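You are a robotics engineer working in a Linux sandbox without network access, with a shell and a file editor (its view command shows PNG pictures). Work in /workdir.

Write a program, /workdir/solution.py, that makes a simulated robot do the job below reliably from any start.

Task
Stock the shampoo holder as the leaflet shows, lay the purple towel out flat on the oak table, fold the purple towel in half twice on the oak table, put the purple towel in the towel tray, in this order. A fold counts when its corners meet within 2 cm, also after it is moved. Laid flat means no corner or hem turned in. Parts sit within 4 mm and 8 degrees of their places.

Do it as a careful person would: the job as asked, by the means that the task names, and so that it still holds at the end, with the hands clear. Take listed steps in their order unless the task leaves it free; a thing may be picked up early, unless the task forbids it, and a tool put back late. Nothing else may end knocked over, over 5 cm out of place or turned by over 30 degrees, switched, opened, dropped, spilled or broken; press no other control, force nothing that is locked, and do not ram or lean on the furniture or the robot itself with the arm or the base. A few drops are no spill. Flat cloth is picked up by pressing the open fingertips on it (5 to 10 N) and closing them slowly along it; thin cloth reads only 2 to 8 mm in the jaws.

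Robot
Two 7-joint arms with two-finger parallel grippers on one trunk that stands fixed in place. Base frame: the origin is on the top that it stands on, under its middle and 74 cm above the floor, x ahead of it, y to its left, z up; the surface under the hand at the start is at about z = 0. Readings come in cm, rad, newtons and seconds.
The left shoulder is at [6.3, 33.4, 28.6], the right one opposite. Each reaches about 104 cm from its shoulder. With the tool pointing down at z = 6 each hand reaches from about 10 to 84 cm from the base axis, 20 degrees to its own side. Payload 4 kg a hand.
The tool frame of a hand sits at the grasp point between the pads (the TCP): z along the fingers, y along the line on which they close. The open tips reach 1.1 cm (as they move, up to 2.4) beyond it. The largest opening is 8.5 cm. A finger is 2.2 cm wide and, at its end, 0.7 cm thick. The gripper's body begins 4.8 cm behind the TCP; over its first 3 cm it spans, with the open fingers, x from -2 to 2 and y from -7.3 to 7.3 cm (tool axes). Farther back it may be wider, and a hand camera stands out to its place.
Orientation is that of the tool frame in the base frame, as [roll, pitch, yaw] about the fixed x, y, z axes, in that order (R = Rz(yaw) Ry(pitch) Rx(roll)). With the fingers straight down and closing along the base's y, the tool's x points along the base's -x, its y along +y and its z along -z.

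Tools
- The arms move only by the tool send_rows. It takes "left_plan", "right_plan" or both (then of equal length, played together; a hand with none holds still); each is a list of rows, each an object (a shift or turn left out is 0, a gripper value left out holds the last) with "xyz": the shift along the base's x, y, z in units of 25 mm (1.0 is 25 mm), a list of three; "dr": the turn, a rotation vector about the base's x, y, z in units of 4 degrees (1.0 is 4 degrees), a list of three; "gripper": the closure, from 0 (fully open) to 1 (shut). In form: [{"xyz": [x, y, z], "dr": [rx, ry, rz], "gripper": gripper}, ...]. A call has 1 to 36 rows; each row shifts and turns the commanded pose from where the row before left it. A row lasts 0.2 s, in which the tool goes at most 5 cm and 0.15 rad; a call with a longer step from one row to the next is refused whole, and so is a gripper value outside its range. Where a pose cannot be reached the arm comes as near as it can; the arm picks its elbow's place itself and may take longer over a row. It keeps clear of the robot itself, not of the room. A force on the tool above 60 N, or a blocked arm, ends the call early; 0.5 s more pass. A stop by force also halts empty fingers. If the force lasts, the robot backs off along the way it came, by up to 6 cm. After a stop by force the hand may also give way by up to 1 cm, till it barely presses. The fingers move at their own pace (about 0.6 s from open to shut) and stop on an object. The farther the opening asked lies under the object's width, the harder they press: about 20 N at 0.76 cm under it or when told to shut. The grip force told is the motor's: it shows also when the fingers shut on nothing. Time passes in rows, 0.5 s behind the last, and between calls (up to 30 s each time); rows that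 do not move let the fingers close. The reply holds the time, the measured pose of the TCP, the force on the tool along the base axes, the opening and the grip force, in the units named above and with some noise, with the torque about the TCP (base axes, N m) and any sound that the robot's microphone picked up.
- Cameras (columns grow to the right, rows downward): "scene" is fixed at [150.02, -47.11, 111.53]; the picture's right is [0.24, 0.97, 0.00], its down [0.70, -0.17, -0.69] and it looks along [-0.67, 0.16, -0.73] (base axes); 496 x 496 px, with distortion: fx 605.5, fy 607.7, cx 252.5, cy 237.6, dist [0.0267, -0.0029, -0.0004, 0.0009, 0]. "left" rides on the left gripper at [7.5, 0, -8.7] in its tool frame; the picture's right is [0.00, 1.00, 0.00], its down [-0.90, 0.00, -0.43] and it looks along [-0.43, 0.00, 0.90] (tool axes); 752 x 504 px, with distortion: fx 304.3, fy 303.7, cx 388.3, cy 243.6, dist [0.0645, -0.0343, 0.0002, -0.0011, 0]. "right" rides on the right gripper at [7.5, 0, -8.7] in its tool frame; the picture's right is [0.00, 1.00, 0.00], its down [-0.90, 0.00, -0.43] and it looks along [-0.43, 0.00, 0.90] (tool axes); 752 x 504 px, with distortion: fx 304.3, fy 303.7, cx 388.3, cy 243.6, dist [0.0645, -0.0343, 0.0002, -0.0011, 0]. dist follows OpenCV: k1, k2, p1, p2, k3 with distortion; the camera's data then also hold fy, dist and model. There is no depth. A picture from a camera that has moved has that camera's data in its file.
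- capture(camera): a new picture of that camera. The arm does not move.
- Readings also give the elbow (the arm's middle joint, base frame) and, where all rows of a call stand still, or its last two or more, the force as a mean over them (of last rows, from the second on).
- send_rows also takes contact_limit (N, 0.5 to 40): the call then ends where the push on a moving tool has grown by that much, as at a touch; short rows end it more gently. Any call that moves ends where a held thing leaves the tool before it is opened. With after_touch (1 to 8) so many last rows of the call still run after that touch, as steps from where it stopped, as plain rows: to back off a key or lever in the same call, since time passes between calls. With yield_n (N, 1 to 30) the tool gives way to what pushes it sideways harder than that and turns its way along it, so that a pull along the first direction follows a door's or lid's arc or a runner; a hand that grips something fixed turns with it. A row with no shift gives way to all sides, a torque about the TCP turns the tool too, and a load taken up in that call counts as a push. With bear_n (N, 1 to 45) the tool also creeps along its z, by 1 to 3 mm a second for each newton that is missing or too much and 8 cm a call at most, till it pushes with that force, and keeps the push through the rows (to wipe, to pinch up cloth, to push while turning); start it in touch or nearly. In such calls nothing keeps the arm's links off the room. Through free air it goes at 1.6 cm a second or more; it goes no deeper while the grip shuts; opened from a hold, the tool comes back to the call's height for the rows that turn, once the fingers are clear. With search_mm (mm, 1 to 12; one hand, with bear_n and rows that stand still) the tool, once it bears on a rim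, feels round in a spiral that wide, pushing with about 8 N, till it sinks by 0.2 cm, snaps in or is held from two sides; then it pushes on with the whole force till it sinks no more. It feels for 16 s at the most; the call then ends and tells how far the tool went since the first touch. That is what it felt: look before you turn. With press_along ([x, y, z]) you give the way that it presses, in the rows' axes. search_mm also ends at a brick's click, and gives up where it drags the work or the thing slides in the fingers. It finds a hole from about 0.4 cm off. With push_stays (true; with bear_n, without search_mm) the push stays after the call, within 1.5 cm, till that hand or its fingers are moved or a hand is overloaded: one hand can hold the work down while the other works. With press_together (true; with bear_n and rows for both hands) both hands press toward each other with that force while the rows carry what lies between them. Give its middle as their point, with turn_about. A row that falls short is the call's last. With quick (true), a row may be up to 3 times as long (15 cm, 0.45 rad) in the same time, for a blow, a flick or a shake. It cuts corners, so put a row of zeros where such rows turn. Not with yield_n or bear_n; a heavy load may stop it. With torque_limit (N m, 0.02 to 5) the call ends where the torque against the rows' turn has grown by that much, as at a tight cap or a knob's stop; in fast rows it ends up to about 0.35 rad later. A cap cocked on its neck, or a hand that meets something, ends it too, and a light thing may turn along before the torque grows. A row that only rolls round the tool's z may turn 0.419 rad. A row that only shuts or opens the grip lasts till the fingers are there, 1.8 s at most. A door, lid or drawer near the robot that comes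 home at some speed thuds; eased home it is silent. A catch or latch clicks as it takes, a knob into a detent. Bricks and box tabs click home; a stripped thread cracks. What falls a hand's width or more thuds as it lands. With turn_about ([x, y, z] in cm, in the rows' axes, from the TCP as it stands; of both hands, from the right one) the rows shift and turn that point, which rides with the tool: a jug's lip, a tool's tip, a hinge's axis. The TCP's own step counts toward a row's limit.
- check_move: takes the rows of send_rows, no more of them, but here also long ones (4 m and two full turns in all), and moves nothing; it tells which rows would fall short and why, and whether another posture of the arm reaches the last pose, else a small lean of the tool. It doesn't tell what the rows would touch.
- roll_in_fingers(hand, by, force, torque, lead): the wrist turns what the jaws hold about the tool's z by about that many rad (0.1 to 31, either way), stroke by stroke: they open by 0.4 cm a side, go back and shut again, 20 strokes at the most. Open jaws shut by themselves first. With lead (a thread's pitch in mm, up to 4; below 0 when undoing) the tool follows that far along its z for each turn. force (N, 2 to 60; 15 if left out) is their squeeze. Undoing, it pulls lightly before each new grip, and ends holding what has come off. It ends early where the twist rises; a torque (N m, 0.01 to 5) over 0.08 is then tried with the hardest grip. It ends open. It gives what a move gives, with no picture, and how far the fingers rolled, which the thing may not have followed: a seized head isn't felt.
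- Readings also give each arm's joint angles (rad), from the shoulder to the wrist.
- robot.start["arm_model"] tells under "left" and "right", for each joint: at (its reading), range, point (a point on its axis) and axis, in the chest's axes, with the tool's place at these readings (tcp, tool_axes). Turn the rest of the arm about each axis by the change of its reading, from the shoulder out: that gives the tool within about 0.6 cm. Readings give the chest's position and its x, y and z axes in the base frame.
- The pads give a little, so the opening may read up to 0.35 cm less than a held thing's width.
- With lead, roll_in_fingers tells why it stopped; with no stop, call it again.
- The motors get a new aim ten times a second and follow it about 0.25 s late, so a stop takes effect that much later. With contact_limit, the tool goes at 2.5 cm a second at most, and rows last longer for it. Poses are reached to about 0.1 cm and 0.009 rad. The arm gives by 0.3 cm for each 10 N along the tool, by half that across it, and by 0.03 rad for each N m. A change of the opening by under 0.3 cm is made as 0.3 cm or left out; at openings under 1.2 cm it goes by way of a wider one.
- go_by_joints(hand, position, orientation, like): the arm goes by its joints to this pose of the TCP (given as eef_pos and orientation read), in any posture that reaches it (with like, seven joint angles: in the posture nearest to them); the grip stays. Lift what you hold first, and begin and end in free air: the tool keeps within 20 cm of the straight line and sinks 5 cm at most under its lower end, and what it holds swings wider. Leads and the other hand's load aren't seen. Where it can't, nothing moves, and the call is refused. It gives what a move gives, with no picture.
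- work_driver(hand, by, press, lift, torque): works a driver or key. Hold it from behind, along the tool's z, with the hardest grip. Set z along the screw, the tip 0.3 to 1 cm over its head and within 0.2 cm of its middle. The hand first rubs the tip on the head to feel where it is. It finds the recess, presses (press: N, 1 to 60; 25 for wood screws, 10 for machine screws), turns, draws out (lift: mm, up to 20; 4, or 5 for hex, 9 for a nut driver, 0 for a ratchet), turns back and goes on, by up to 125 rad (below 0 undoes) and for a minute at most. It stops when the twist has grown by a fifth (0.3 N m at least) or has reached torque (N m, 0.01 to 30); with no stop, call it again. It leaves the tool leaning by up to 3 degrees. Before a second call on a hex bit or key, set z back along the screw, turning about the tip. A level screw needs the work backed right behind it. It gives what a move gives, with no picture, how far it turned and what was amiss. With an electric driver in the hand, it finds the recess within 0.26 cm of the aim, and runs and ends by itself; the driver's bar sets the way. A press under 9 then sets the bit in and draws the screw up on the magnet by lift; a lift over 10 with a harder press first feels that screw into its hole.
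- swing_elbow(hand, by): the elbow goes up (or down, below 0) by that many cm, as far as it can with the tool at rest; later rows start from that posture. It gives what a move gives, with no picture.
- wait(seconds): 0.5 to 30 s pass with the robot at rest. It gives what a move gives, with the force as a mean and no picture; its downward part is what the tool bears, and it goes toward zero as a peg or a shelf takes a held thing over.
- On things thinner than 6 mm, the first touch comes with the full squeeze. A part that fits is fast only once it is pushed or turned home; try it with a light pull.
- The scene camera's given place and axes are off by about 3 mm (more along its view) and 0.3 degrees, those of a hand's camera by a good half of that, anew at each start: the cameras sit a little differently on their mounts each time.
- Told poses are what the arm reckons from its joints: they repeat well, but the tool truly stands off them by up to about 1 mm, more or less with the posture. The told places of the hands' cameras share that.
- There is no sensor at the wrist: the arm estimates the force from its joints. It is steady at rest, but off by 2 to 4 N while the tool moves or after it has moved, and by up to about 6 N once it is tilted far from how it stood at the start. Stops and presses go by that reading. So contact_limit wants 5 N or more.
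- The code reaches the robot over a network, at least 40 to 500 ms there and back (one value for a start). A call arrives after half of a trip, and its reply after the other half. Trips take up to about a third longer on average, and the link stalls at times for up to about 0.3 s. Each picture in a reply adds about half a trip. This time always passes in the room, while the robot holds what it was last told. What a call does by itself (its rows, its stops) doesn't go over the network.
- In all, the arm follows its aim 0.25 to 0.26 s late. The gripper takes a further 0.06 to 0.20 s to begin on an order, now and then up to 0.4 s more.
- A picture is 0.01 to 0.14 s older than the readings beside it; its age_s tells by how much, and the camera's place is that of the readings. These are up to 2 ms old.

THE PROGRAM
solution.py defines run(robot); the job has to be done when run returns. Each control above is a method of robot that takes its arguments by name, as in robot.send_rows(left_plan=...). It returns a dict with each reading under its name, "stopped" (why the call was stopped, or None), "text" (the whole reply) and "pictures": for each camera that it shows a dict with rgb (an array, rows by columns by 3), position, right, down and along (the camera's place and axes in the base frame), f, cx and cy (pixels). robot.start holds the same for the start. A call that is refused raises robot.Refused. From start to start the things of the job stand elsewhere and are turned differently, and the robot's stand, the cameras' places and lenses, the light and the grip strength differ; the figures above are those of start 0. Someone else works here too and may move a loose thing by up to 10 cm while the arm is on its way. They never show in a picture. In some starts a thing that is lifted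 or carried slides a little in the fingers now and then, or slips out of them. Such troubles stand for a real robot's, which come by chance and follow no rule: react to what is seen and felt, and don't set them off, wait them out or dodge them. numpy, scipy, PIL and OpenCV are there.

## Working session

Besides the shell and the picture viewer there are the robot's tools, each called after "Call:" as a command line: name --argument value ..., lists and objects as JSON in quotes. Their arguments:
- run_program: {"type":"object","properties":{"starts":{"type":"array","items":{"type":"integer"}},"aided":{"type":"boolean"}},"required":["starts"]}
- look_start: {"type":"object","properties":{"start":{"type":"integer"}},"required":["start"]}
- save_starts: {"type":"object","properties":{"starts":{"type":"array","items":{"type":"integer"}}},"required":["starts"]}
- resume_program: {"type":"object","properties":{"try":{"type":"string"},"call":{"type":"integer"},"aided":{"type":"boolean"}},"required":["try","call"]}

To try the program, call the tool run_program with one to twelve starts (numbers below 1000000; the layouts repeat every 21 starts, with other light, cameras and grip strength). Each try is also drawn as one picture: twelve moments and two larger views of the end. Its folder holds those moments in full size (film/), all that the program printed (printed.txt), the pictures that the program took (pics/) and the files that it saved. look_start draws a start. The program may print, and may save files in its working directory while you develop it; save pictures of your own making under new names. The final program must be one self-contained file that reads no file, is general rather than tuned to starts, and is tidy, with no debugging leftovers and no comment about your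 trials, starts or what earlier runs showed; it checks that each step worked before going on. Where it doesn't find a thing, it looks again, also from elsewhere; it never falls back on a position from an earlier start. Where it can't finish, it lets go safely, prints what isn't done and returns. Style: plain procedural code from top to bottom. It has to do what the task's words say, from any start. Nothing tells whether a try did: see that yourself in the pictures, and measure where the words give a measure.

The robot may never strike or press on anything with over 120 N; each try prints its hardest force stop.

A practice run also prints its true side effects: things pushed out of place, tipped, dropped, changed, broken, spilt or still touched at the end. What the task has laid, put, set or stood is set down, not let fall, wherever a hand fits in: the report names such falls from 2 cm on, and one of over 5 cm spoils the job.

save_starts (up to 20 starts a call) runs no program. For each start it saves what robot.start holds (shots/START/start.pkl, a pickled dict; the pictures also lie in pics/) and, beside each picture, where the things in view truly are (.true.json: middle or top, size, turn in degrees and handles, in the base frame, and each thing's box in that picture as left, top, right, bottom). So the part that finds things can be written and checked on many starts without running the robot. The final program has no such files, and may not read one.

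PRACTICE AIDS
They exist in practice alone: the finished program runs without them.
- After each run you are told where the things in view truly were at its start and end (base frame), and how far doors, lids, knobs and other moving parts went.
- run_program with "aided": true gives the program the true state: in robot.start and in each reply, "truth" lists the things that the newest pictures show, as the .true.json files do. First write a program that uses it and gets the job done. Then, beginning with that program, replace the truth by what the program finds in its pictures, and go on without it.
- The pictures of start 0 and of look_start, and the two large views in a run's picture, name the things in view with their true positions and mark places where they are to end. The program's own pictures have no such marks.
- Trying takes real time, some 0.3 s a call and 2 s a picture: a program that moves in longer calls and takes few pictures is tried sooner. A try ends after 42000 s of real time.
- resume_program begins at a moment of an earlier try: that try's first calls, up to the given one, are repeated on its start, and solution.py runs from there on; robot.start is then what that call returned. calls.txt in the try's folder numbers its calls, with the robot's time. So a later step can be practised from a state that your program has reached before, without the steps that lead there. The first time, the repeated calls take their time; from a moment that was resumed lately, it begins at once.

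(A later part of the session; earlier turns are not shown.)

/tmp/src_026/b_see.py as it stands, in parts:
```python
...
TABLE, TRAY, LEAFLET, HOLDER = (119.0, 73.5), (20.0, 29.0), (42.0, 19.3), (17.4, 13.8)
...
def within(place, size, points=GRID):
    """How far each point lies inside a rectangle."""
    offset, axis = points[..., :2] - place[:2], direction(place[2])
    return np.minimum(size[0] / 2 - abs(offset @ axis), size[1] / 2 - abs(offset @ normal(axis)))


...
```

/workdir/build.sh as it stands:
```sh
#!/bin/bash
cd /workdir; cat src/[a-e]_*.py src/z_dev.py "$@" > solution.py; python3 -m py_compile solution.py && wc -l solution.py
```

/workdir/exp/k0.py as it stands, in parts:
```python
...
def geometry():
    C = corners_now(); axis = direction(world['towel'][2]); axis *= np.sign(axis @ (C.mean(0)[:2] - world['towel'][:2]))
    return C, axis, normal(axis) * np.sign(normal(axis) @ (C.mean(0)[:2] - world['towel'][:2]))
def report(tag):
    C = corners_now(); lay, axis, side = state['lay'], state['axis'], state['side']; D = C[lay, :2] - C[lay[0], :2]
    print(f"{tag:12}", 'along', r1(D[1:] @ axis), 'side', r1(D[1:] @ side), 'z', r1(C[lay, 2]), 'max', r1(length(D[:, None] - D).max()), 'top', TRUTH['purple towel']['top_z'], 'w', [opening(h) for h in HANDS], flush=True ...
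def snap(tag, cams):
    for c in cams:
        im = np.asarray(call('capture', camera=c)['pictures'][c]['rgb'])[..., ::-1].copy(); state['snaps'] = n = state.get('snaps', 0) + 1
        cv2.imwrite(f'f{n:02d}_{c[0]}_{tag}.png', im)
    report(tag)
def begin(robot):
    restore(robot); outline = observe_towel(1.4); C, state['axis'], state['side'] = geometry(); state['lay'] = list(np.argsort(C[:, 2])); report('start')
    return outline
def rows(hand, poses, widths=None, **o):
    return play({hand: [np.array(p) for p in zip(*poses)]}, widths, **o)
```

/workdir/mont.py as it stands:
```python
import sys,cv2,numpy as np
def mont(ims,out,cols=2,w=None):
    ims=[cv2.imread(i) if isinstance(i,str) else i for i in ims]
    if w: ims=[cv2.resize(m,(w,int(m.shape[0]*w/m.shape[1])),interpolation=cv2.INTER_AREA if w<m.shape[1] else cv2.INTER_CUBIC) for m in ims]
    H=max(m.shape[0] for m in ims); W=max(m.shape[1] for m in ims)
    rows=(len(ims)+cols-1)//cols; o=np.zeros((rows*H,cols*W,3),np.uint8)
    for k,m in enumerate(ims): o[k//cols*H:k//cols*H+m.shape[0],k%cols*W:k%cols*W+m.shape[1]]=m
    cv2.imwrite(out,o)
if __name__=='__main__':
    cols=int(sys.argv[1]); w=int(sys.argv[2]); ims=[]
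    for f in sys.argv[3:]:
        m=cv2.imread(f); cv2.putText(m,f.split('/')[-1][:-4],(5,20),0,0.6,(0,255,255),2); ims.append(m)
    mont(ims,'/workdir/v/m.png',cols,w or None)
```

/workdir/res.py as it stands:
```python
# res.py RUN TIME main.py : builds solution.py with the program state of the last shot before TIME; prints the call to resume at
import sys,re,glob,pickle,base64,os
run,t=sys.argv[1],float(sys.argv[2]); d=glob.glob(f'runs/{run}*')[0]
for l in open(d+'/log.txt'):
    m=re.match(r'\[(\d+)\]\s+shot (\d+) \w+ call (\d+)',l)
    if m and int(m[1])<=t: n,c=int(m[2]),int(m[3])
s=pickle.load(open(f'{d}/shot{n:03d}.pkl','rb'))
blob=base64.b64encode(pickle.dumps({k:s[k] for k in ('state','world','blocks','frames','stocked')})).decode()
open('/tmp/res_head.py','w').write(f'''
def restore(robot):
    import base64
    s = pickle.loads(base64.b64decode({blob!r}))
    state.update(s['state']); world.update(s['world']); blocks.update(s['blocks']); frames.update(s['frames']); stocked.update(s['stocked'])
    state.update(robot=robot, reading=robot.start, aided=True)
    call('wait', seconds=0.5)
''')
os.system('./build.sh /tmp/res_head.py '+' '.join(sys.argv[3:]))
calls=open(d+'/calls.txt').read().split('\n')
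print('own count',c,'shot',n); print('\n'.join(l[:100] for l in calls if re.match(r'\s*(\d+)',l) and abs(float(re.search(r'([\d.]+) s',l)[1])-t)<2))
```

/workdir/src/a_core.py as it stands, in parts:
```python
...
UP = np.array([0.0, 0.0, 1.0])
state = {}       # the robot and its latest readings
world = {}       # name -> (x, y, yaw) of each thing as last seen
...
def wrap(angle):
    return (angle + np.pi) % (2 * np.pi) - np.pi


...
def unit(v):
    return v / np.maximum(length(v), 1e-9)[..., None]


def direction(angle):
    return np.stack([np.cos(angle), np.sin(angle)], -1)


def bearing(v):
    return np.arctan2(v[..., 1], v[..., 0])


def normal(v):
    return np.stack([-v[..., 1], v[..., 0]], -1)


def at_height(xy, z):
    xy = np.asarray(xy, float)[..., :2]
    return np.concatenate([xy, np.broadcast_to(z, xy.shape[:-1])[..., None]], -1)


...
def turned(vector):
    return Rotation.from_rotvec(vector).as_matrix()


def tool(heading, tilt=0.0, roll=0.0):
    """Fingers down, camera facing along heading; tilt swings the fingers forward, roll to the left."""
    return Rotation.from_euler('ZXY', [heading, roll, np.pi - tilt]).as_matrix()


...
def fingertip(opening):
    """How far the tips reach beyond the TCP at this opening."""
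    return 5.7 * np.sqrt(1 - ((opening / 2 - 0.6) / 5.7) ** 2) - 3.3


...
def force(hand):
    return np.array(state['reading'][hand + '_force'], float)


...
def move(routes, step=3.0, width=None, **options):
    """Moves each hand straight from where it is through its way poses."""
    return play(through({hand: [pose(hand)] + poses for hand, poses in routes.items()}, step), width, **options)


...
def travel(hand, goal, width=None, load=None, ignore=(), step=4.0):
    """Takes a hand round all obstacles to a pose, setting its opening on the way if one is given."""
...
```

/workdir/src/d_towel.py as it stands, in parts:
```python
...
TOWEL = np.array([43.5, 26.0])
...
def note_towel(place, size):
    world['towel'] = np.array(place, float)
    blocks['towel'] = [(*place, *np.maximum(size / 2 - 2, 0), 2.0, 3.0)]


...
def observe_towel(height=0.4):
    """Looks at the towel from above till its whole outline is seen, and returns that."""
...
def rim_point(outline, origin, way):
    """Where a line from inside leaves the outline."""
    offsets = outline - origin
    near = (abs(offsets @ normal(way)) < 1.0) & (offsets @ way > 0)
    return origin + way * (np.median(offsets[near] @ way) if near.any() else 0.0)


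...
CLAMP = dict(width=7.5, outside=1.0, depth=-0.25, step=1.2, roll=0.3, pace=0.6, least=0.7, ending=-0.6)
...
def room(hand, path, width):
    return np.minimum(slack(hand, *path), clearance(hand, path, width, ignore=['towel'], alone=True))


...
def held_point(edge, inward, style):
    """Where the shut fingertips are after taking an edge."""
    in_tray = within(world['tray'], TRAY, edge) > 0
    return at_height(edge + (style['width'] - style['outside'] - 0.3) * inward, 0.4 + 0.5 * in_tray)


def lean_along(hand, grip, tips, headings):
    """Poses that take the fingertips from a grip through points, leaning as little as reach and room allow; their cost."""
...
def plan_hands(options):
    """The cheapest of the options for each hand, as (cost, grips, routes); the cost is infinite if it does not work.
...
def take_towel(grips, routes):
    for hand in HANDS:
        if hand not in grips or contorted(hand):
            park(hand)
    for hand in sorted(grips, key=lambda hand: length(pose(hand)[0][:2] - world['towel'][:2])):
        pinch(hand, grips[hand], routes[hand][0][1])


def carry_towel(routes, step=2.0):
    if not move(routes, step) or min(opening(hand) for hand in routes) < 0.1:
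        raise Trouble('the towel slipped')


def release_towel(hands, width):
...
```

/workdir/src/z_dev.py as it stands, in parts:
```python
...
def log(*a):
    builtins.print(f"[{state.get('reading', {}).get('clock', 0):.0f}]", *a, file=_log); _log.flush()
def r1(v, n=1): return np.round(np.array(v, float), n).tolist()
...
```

View /workdir/v/m.png

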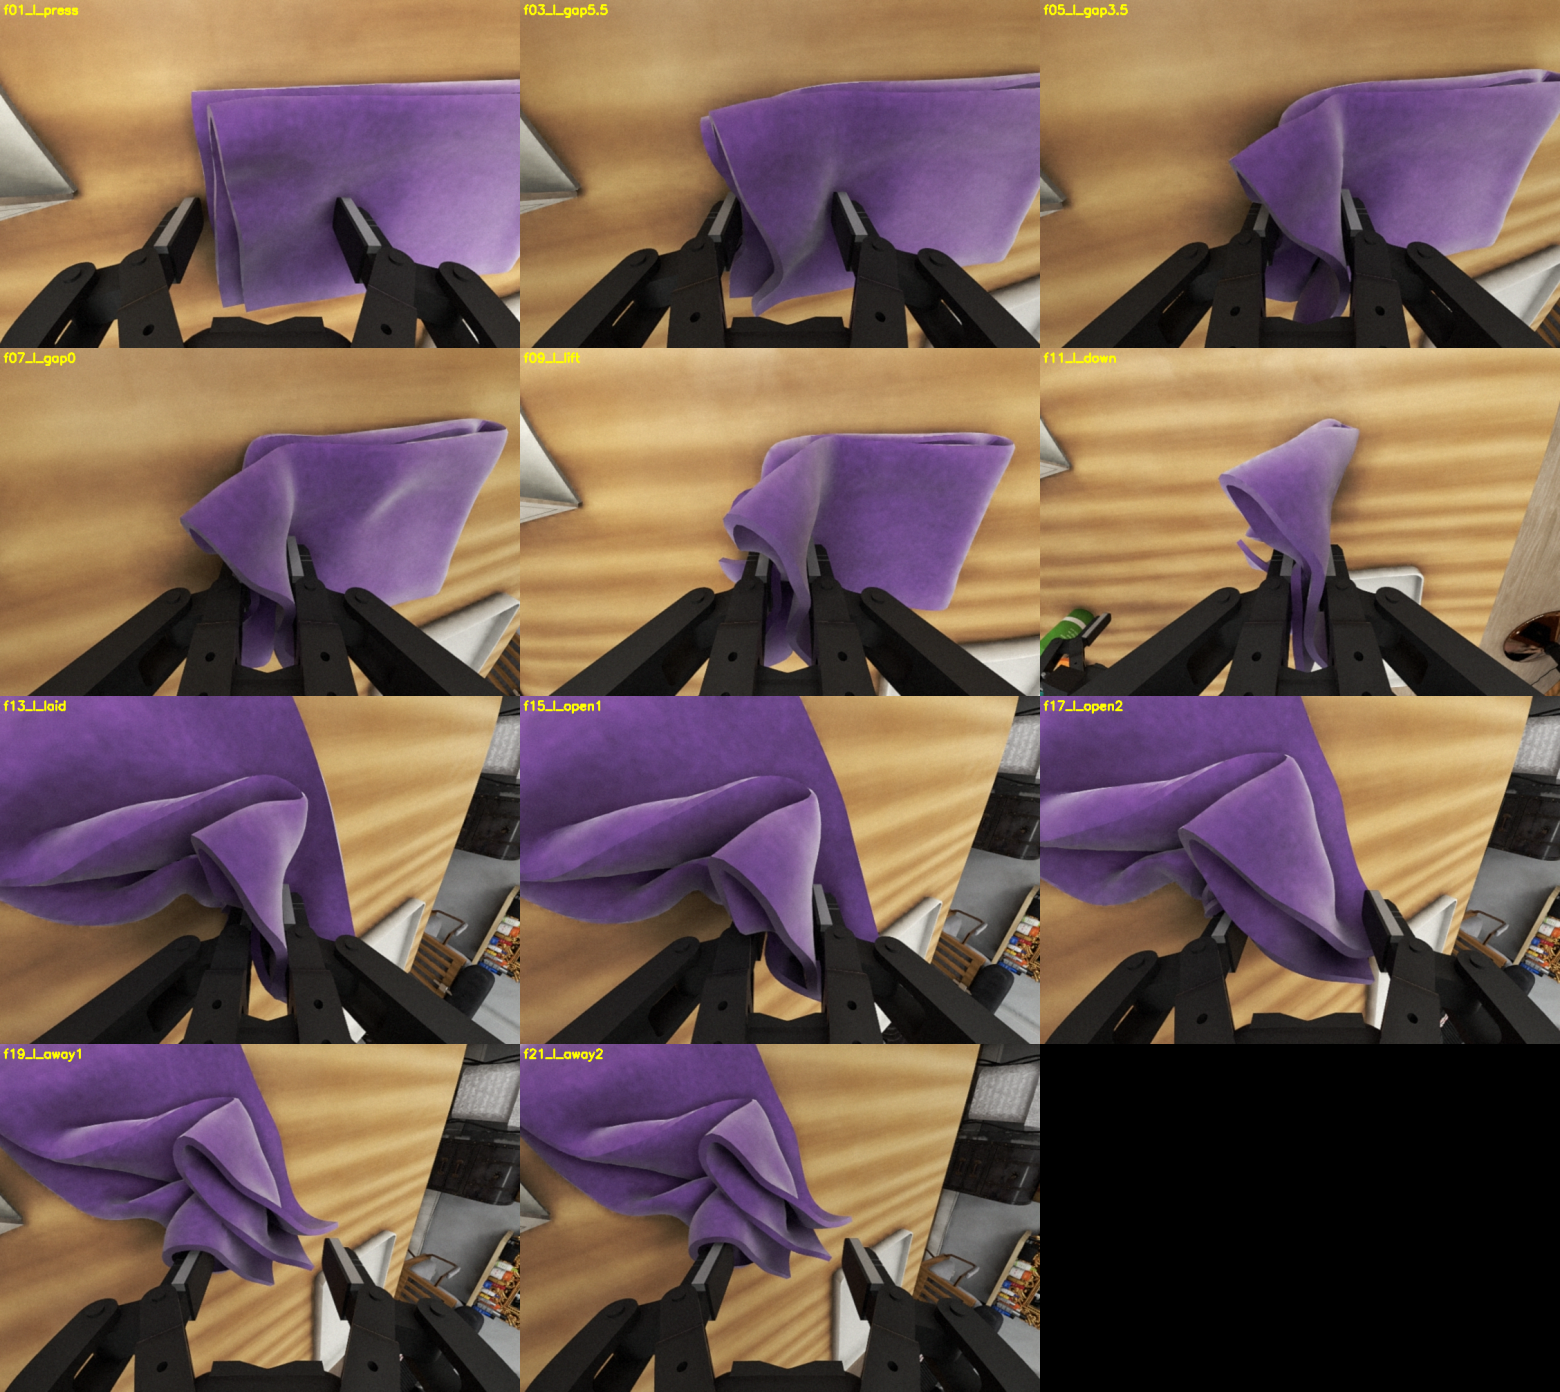

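```bash
cd /workdir && python3 - <<'EOF'
import cv2,glob
from mont import mont
fs=sorted(glob.glob('runs/030_start13/f*_r_*.png'))[:6]
mont([cv2.imread(f)[0:330,150:700] for f in fs],'v/m.png',3)
EOF
```

```text
(no output)
```

View /workdir/v/m.png

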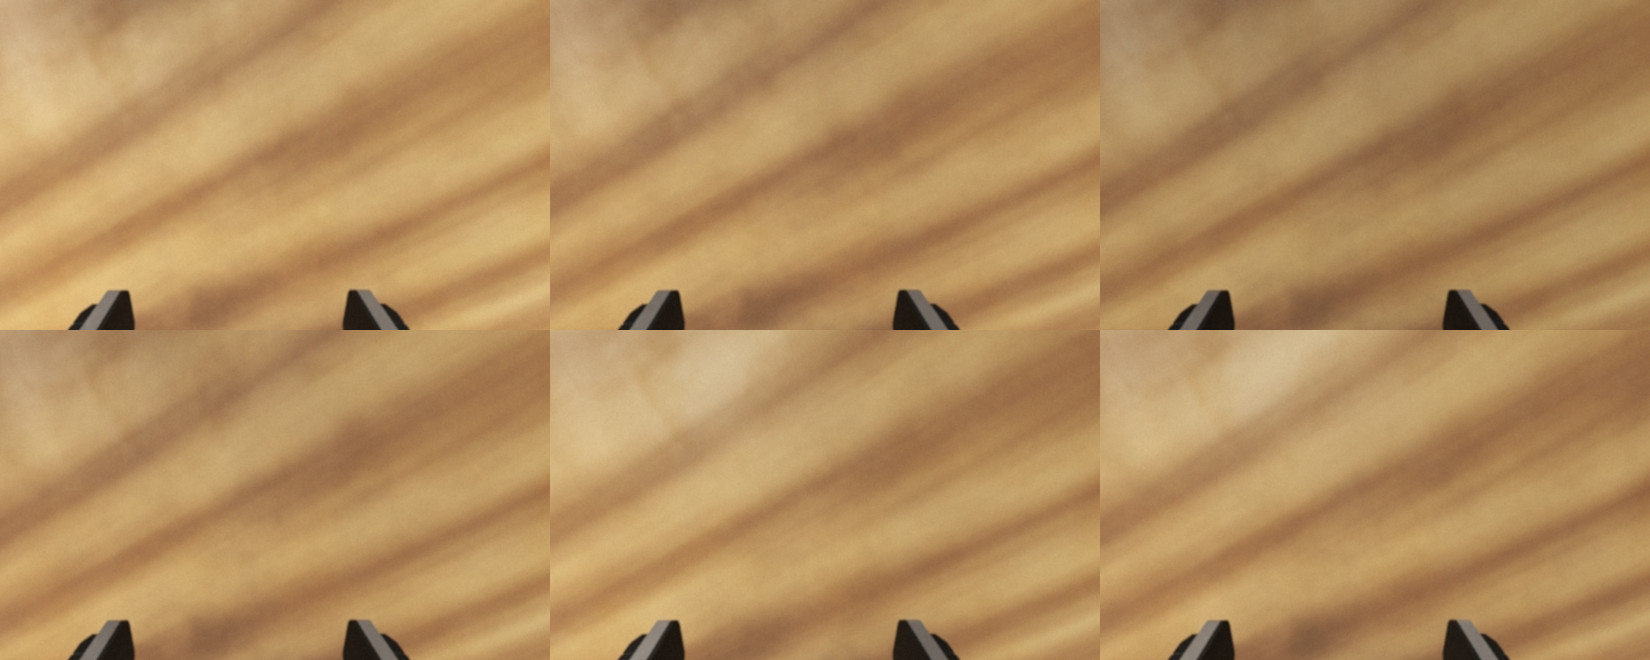

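```bash
cd /workdir && cat > exp/k2.py <<'EOF'
ST = dict(CLAMP, width=6.5, outside=0.8, step=1.3, roll=0.3, depth=-0.25, least=0.3)
def run(robot):
    try:
        outline = begin(robot); axis, side = state['axis'], state['side']; h = 'left'; inward = axis
        edge = rim_point(outline, world['towel'][:2], -axis)
        L = 12.0; start = held_point(edge, inward, ST)[:2]; p0 = start + L * inward; tray = world['tray']
        along = direction(tray[2] + np.pi / 2); along *= np.sign(along @ (tray[:2] - p0))
        p1 = tray[:2] - 17 * along; s = np.linspace(0, 1, 13)[1:, None]
        c = [p0, p0 - 14 * inward, p1 - 12 * along, p1]
        piv = (1 - s) ** 3 * c[0] + 3 * s * (1 - s) ** 2 * c[1] + 3 * s * s * (1 - s) * c[2] + s ** 3 * c[3]
        tan = unit((1 - s) ** 2 * (c[1] - c[0]) + 2 * s * (1 - s) * (c[2] - c[1]) + s * s * (c[3] - c[2]))
        pts = np.vstack([start, piv + L * tan, tray[:2] + np.array([0, 4, 6.2])[:, None] * along]); ang = np.unwrap(np.r_[bearing(-inward), bearing(tan), [bearing(along)] * 3])
        zs = np.r_[3.0, 3.0 + 2.2 * np.clip((within(tray, TRAY, pts[1:-3]) + 10) / 6, 0, 1), 4.5, 3.5, 2.4]
        plan = plan_hands({h: [((edge, inward, bearing(-inward) + f, dict(ST, ending=-0.2)), at_height(pts, zs), ang + f, 0.0) for f in (np.pi / 2, -np.pi / 2)]})
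        log(r1(plan[0]), r1(pts), r1(zs)); R = plan[2][h]
        take_towel(*plan[1:]); snap('shut', [h])
        for a, b in ((1, 2), (2, 7), (7, 11), (11, 14), (14, 17)):
            carry_towel({h: R[a:b]}, 1.5); snap(f'p{b}', [h, 'scene'])
        release_towel([h], 6.5); snap('free', [h])
        note_towel(world['tray'] + (0, 0, np.pi / 2), TOWEL / 2); observe_towel(1.9); C, state['axis'], state['side'] = geometry(); snap('end', [h])
    except Exception: log(traceback.format_exc())
EOF
python3 res.py 029_start13 291 exp/k0.py exp/k2.py | head -1; grep -n "def within" -A6 src/b_see.py
```

```text
1746 solution.py
124:def within(place, size, points=GRID):
125-    """How far each point lies inside a rectangle."""
126-    offset, axis = points[..., :2] - place[:2], direction(place[2])
127-    return np.minimum(size[0] / 2 - abs(offset @ axis), size[1] / 2 - abs(offset @ normal(axis)))
128-
129-
130-def find_rectangle(inside, around, size, border=3.0):Exception ignored on flushing sys.stdout:
BrokenPipeError: [Errno 32] Broken pipe
```

Call:
resume_program --try "029_start13" --call 136 --aided true

```text
start 13: the program ran to its end; ended at 333 s after 45 calls; force stops 0; side effects: none; picture: runs/031_start13/film.png
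truly, at the start (base frame, cm): shampoo holder middle [51.8, -18.1, 1.5], turned -31.0 degrees; small shampoo bottle middle [74.7, -21.3, 5.8], turned 55.0 degrees; small rinse bottle middle [65.0, -33.8, 5.8], turned 133.0 degrees; scalp tonic bottle middle [58.0, -1.1, 5.8], turned -32.0 degrees; small mask tub middle [67.5, -46.5, 2.1], turned -95.0 degrees; scalp brush middle [70.4, -10.6, 2.4], turned 153.0 degrees; purple towel middle [61.2, 14.9, 2.1], its own corners [[64.0, 16.3, 0.3], [70.8, 10.0, 1.8], [69.2, 9.5, 4.8], [44.6, 10.6, 0.7]], 30% lying open; oak table top [49.8, 9.0, 0.0], turned 90.0 degrees; towel tray top [68.0, 45.5, 0.5], turned 90.0 degrees; shampoo holder leaflet middle [26.7, -9.9, 13.3], turned 97.0 degrees
truly, at the end (base frame, cm): shampoo holder middle [51.8, -18.1, 1.5], turned -31.0 degrees; small shampoo bottle middle [74.7, -21.3, 5.8], turned 55.0 degrees; small rinse bottle middle [65.0, -33.8, 5.8], turned 133.0 degrees; scalp tonic bottle middle [58.0, -1.1, 5.8], turned -32.0 degrees; small mask tub middle [67.5, -46.5, 2.1], turned -95.0 degrees; scalp brush middle [70.4, -10.6, 2.4], turned 153.0 degrees; purple towel middle [67.4, 45.6, 1.8], its own corners [[58.3, 38.3, 1.3], [56.4, 38.3, 0.7], [59.7, 37.9, 2.4], [58.1, 38.0, 1.9]], 27% lying open; oak table top [49.8, 9.0, 0.0], turned 90.0 degrees; towel tray top [68.0, 45.5, 0.5], turned 90.0 degrees; towel tray middle [68.0, 45.5, 1.1], turned 90.0 degrees
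```

```bash
cd /workdir; grep -v shot runs/031_start13/log.txt | cut -c1-260;  python3 mont.py 3 480 runs/031_start13/f*_l_*.png
```

```text
[294] towel [37.36, 29.33, 1.46] [22.3, 13.45] area 0.252 1 T [[42.2, 17.4, 0.8], [42.8, 17.8, 0.3], [42.4, 18.8, 2.1], [42.3, 17.4, 1.5]] open 0.27 top 3.4 gaps 01:0.7 32:1.4 03:0.1 12:1.1 02:1.4 13:0.6
start        along [0.5, 0.5, -0.9] side [-0.6, -0.5, -0.5] z [0.3, 0.8, 1.5, 2.1] max 1.4 top 3.4 w [8.51, 5.52]
[294] 1.2 [[38.0, 34.7], [38.4, 38.0], [39.1, 41.2], [40.0, 44.0], [41.2, 46.6], [42.9, 48.7], [45.1, 50.3], [47.9, 51.2], [51.1, 51.2], [54.3, 50.3], [57.4, 48.9], [60.2, 47.3], [63.1, 45.8], [68.1, 45.7], [72.1, 45.7], [74.3, 45.7]] [3.0, 3.0, 3.0, 3.0, 3.0,
[299]    elbow [-3.4, 9.2, 1.6] [-1.7, 5.0, 0.5] 1.4
[299] pinch left [38.6, 40.0] [-0.11, -0.99] tilt -0.0 shift -0.15 1.0
[306]    shut True -0.25 1.84 [-0.8, 1.7, 7.3]
shut         along [0.5, 0.6, -0.9] side [-0.6, -0.4, -0.4] z [0.3, 0.8, 1.5, 2.1] max 1.4 top 5.0 w [1.84, 5.52]
p2           along [0.5, 0.6, -0.9] side [-0.6, -0.4, -0.4] z [0.3, 0.8, 1.5, 2.1] max 1.4 top 6.7 w [1.73, 5.52]
p7           along [0.5, 0.6, -0.9] side [-0.6, -0.5, -0.5] z [0.3, 0.8, 1.5, 2.1] max 1.5 top 6.4 w [1.4, 5.52]
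p11          along [-0.1, -0.0, -0.9] side [-0.8, -0.7, 0.3] z [0.3, 0.8, 1.5, 2.1] max 1.4 top 8.5 w [1.31, 5.52]
p14          along [-0.4, -0.2, -0.1] side [-0.6, -0.7, 1.0] z [0.3, 0.8, 1.3, 2.5] max 1.7 top 8.5 w [1.24, 5.52]
p17          along [-0.2, 0.1, 0.0] side [1.9, 1.8, 3.3] z [0.7, 1.3, 1.9, 2.4] max 3.3 top 6.1 w [1.24, 5.52]
[322]    laid [1.24] T [[58.3, 38.3, 1.3], [56.4, 38.3, 0.7], [59.7, 37.9, 2.4], [58.2, 38.0, 1.9]] open 0.25 top 6.1 gaps 01:1.9 32:1.5 03:0.3 12:3.3 02:1.5 13:1.8
free         along [-0.2, 0.1, 0.0] side [1.9, 1.7, 3.3] z [0.7, 1.3, 1.9, 2.4] max 3.3 top 4.5 w [6.55, 5.52]
[331] towel [66.94, 45.64, 0.11] [22.52, 14.29] area 0.268 1 T [[58.3, 38.3, 1.3], [56.4, 38.3, 0.7], [59.7, 37.9, 2.4], [58.1, 38.0, 1.9]] open 0.27 top 4.5 gaps 01:1.9 32:1.6 03:0.4 12:3.3 02:1.5 13:1.7
end          along [-1.9, -1.7, -3.2] side [0.2, 0.5, 0.8] z [0.7, 1.3, 1.9, 2.4] max 3.3 top 4.5 w [8.51, 5.52]
```

View /workdir/v/m.png

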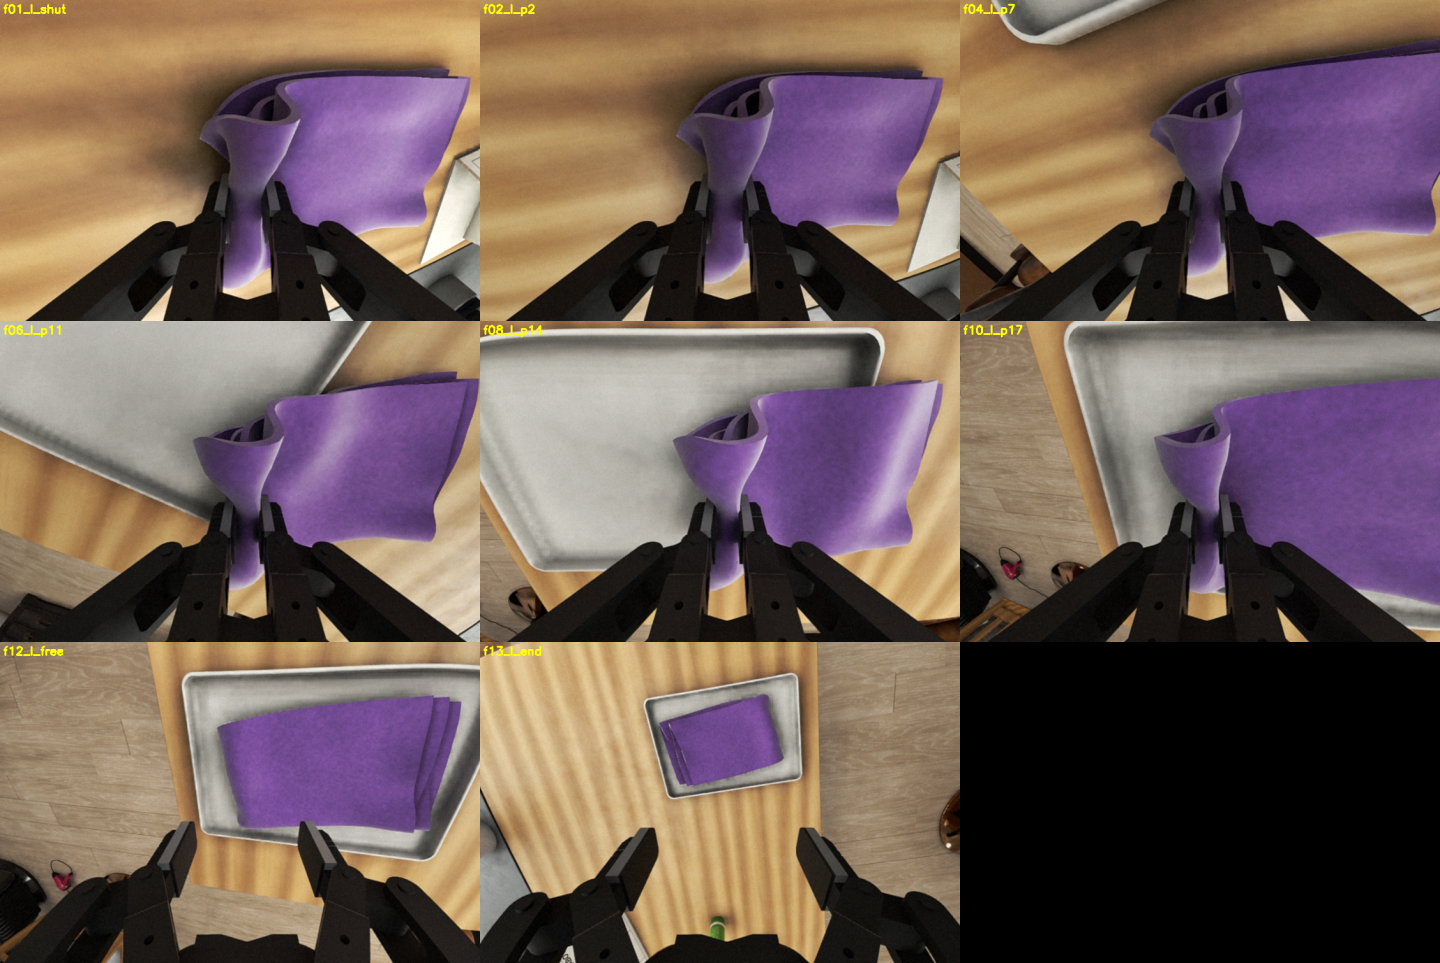

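```bash
cd /workdir && cat >> exp/k0.py <<'EOF'
def jaws(edge, inward, heading, ahead, gap, roll, z=0.0):
    R = turned(-roll * at_height(normal(inward), 0.0)) @ tool(heading)
    n = R[:, 1] * np.sign(R[:2, 1] @ inward)
    return at_height(edge + ahead * inward, z + 0.7 * np.sin(roll)) - fingertip(gap) * R[:, 2] + gap / 2 * n, R
def drag_path(start, inward, L=12.0, end=8.5):
    p0 = start + L * inward; tray = world['tray']
    along = direction(tray[2] + np.pi / 2); along *= np.sign(along @ (tray[:2] - p0))
    p1 = tray[:2] - 17 * along; s = np.linspace(0, 1, 13)[1:, None]
    c = [p0, p0 - 14 * inward, p1 - 12 * along, p1]
    piv = (1 - s) ** 3 * c[0] + 3 * s * (1 - s) ** 2 * c[1] + 3 * s * s * (1 - s) * c[2] + s ** 3 * c[3]
    tan = unit((1 - s) ** 2 * (c[1] - c[0]) + 2 * s * (1 - s) * (c[2] - c[1]) + s * s * (c[3] - c[2]))
    pts = np.vstack([start, piv + L * tan, tray[:2] + np.array([0, end - 3, end])[:, None] * along]); ang = np.unwrap(np.r_[bearing(-inward), bearing(tan), [bearing(along)] * 3])
    zs = np.r_[3.0, 3.0 + 2.2 * np.clip((within(tray, TRAY, pts[1:-3]) + 10) / 6, 0, 1), 4.5, 3.5, 2.4]
    return at_height(pts, zs), ang
def finish(h):
    note_towel(world['tray'] + (0, 0, np.pi / 2), TOWEL / 2); observe_towel(1.9); C, state['axis'], state['side'] = geometry(); report('end')
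EOF
cat > exp/k3.py <<'EOF'
def run(robot):
    try:
        outline = begin(robot); axis, side = state['axis'], state['side']; h = 'left'; inward = axis
        edge = rim_point(outline, world['towel'][:2], -axis); heading = bearing(-side); r, w = 0.9, 4.5
        J = lambda a, g, z=0.0: jaws(edge, inward, heading, a, g, r, z)
        log(r1(J(0, w)[1][:, 2], 2), r1(inward, 2), r1(room(h, J(-1.5, w), w)), r1(room(h, J(2, 1.0), 1.0)))
        travel(h, J(-2.0, w, 6.0), w); move({h: [J(-1.5, w, 1.0)]}, 1.5)
        rows(h, [J(-1.5, w, z) for z in (0.5, 0.1, 0, 0)]); log(r1(force(h))); snap('before', [h])
        rows(h, [J(a, w) for a in np.arange(-1, 2.6, 0.5)]); log(r1(force(h))); snap('under', [h])
        gaps = np.r_[np.arange(4.0, 0, -0.5), 0, 0, 0]
        rows(h, [J(2.5, max(g, 1.0)) for g in gaps], gaps); log(r1(force(h))); snap('shut', [h])
        tips, ang = drag_path(edge + 2.7 * inward, inward); f = wrap(heading - bearing(-inward))
        R = lean_along(h, (edge, inward, heading, dict(CLAMP, width=3.7, outside=0.7, roll=0.8, ending=-0.2)), tips, ang + f)[0]
        for a, b in ((1, 2), (2, 7), (7, 11), (11, 14), (14, 17)):
            carry_towel({h: R[a:b]}, 1.5); state['axis'] = -direction(ang[b - 2]); state['side'] = turned((ang[b - 2] - ang[0]) * UP)[:2, :2] @ side; snap(f'p{b}', [h] * (b in (2, 14, 17)))
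        release_towel([h], 5.0); snap('free', [h]); finish(h)
    except Exception: log(traceback.format_exc())
EOF
python3 res.py 029_start13 291 exp/k0.py exp/k3.py >/dev/null
```

```text
(no output)
```

Call:
resume_program --try "029_start13" --call 136 --aided true

```text
start 13: the program ran to its end; ended at 336 s after 42 calls; force stops 0; side effects: none; picture: runs/032_start13/film.png
truly, at the start (base frame, cm): shampoo holder middle [51.8, -18.1, 1.5], turned -31.0 degrees; small shampoo bottle middle [74.7, -21.3, 5.8], turned 55.0 degrees; small rinse bottle middle [65.0, -33.8, 5.8], turned 133.0 degrees; scalp tonic bottle middle [58.0, -1.1, 5.8], turned -32.0 degrees; small mask tub middle [67.5, -46.5, 2.1], turned -95.0 degrees; scalp brush middle [70.4, -10.6, 2.4], turned 153.0 degrees; purple towel middle [61.2, 14.9, 2.1], its own corners [[64.0, 16.3, 0.3], [70.8, 10.0, 1.8], [69.2, 9.5, 4.8], [44.6, 10.6, 0.7]], 30% lying open; oak table top [49.8, 9.0, 0.0], turned 90.0 degrees; towel tray top [68.0, 45.5, 0.5], turned 90.0 degrees; shampoo holder leaflet middle [26.7, -9.9, 13.3], turned 97.0 degrees
truly, at the end (base frame, cm): shampoo holder middle [51.8, -18.1, 1.5], turned -31.0 degrees; small shampoo bottle middle [74.7, -21.3, 5.8], turned 55.0 degrees; small rinse bottle middle [65.0, -33.8, 5.8], turned 133.0 degrees; scalp tonic bottle middle [58.0, -1.1, 5.8], turned -32.0 degrees; small mask tub middle [67.5, -46.5, 2.1], turned -95.0 degrees; scalp brush middle [70.4, -10.6, 2.4], turned 153.0 degrees; purple towel middle [67.0, 46.5, 1.6], its own corners [[55.7, 41.1, 1.3], [55.4, 40.8, 0.7], [58.9, 39.6, 2.4], [55.7, 41.2, 1.9]], 28% lying open; oak table top [49.8, 9.0, 0.0], turned 90.0 degrees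; towel tray top [68.0, 45.5, 0.5], turned 90.0 degrees; towel tray middle [68.0, 45.5, 1.1], turned 90.0 degrees
```

```bash
cd /workdir && d=$(ls -d runs/* | tail -1); grep -vE "shot|towel \[|laid" $d/log.txt | cut -c1-200;  python3 mont.py 3 480 $d/f*_l_*.png
```

```text
start        along [0.5, 0.5, -0.9] side [-0.6, -0.5, -0.5] z [0.3, 0.8, 1.5, 2.1] max 1.4 top 3.4 w [8.51, 5.52]
[294] [-0.09, -0.78, -0.62] [-0.11, -0.99] 2.0 1.1
[300]    elbow [15.2, -16.4, 12.1] [2.3, -2.4, 0.3] 2.7
[303] [-0.8, 1.5, 5.0]
before       along [0.5, 0.5, -0.9] side [-0.6, -0.5, -0.5] z [0.3, 0.8, 1.5, 2.1] max 1.4 top 3.4 w [4.53, 5.52]
[306] [-0.8, 2.5, 1.9]
under        along [0.5, 0.5, -0.9] side [-0.6, -0.6, -0.6] z [0.3, 0.8, 1.5, 2.1] max 1.4 top 3.2 w [4.53, 5.52]
[310] [-0.6, -0.2, 6.4]
shut         along [0.5, 0.6, -1.2] side [-0.6, -0.4, -0.4] z [0.3, 0.9, 1.6, 2.0] max 1.7 top 3.6 w [0.69, 5.52]
p2           along [0.4, 0.3, -1.5] side [-0.6, -0.5, -0.4] z [0.3, 0.9, 1.6, 2.0] max 1.8 top 5.3 w [0.6, 5.52]
p7           along [0.5, 0.3, -1.6] side [-0.7, -0.5, -0.4] z [0.3, 0.9, 1.6, 2.0] max 2.1 top 4.9 w [0.53, 5.52]
p11          along [0.5, 0.3, -1.5] side [-0.7, -0.6, -0.4] z [0.3, 0.9, 1.6, 2.0] max 2.0 top 7.1 w [0.48, 5.52]
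p14          along [0.5, 0.3, -2.1] side [-0.6, -0.6, 0.3] z [0.3, 0.9, 1.5, 1.9] max 2.8 top 7.1 w [0.48, 5.52]
p17          along [-0.3, -0.3, -3.5] side [-0.3, -0.3, 1.1] z [0.7, 1.3, 1.9, 2.4] max 3.7 top 4.6 w [0.44, 5.52]
free         along [-0.3, -0.3, -3.5] side [-0.3, -0.4, 1.2] z [0.7, 1.3, 1.9, 2.4] max 3.7 top 4.5 w [4.99, 5.52]
[329]    elbow [1.1, -10.6, 4.0] [0.5, -3.1, 0.3] 2.5
end          along [-0.3, -0.3, -3.5] side [-0.3, -0.4, 1.1] z [0.7, 1.3, 1.9, 2.4] max 3.7 top 4.5 w [8.51, 5.52]
```

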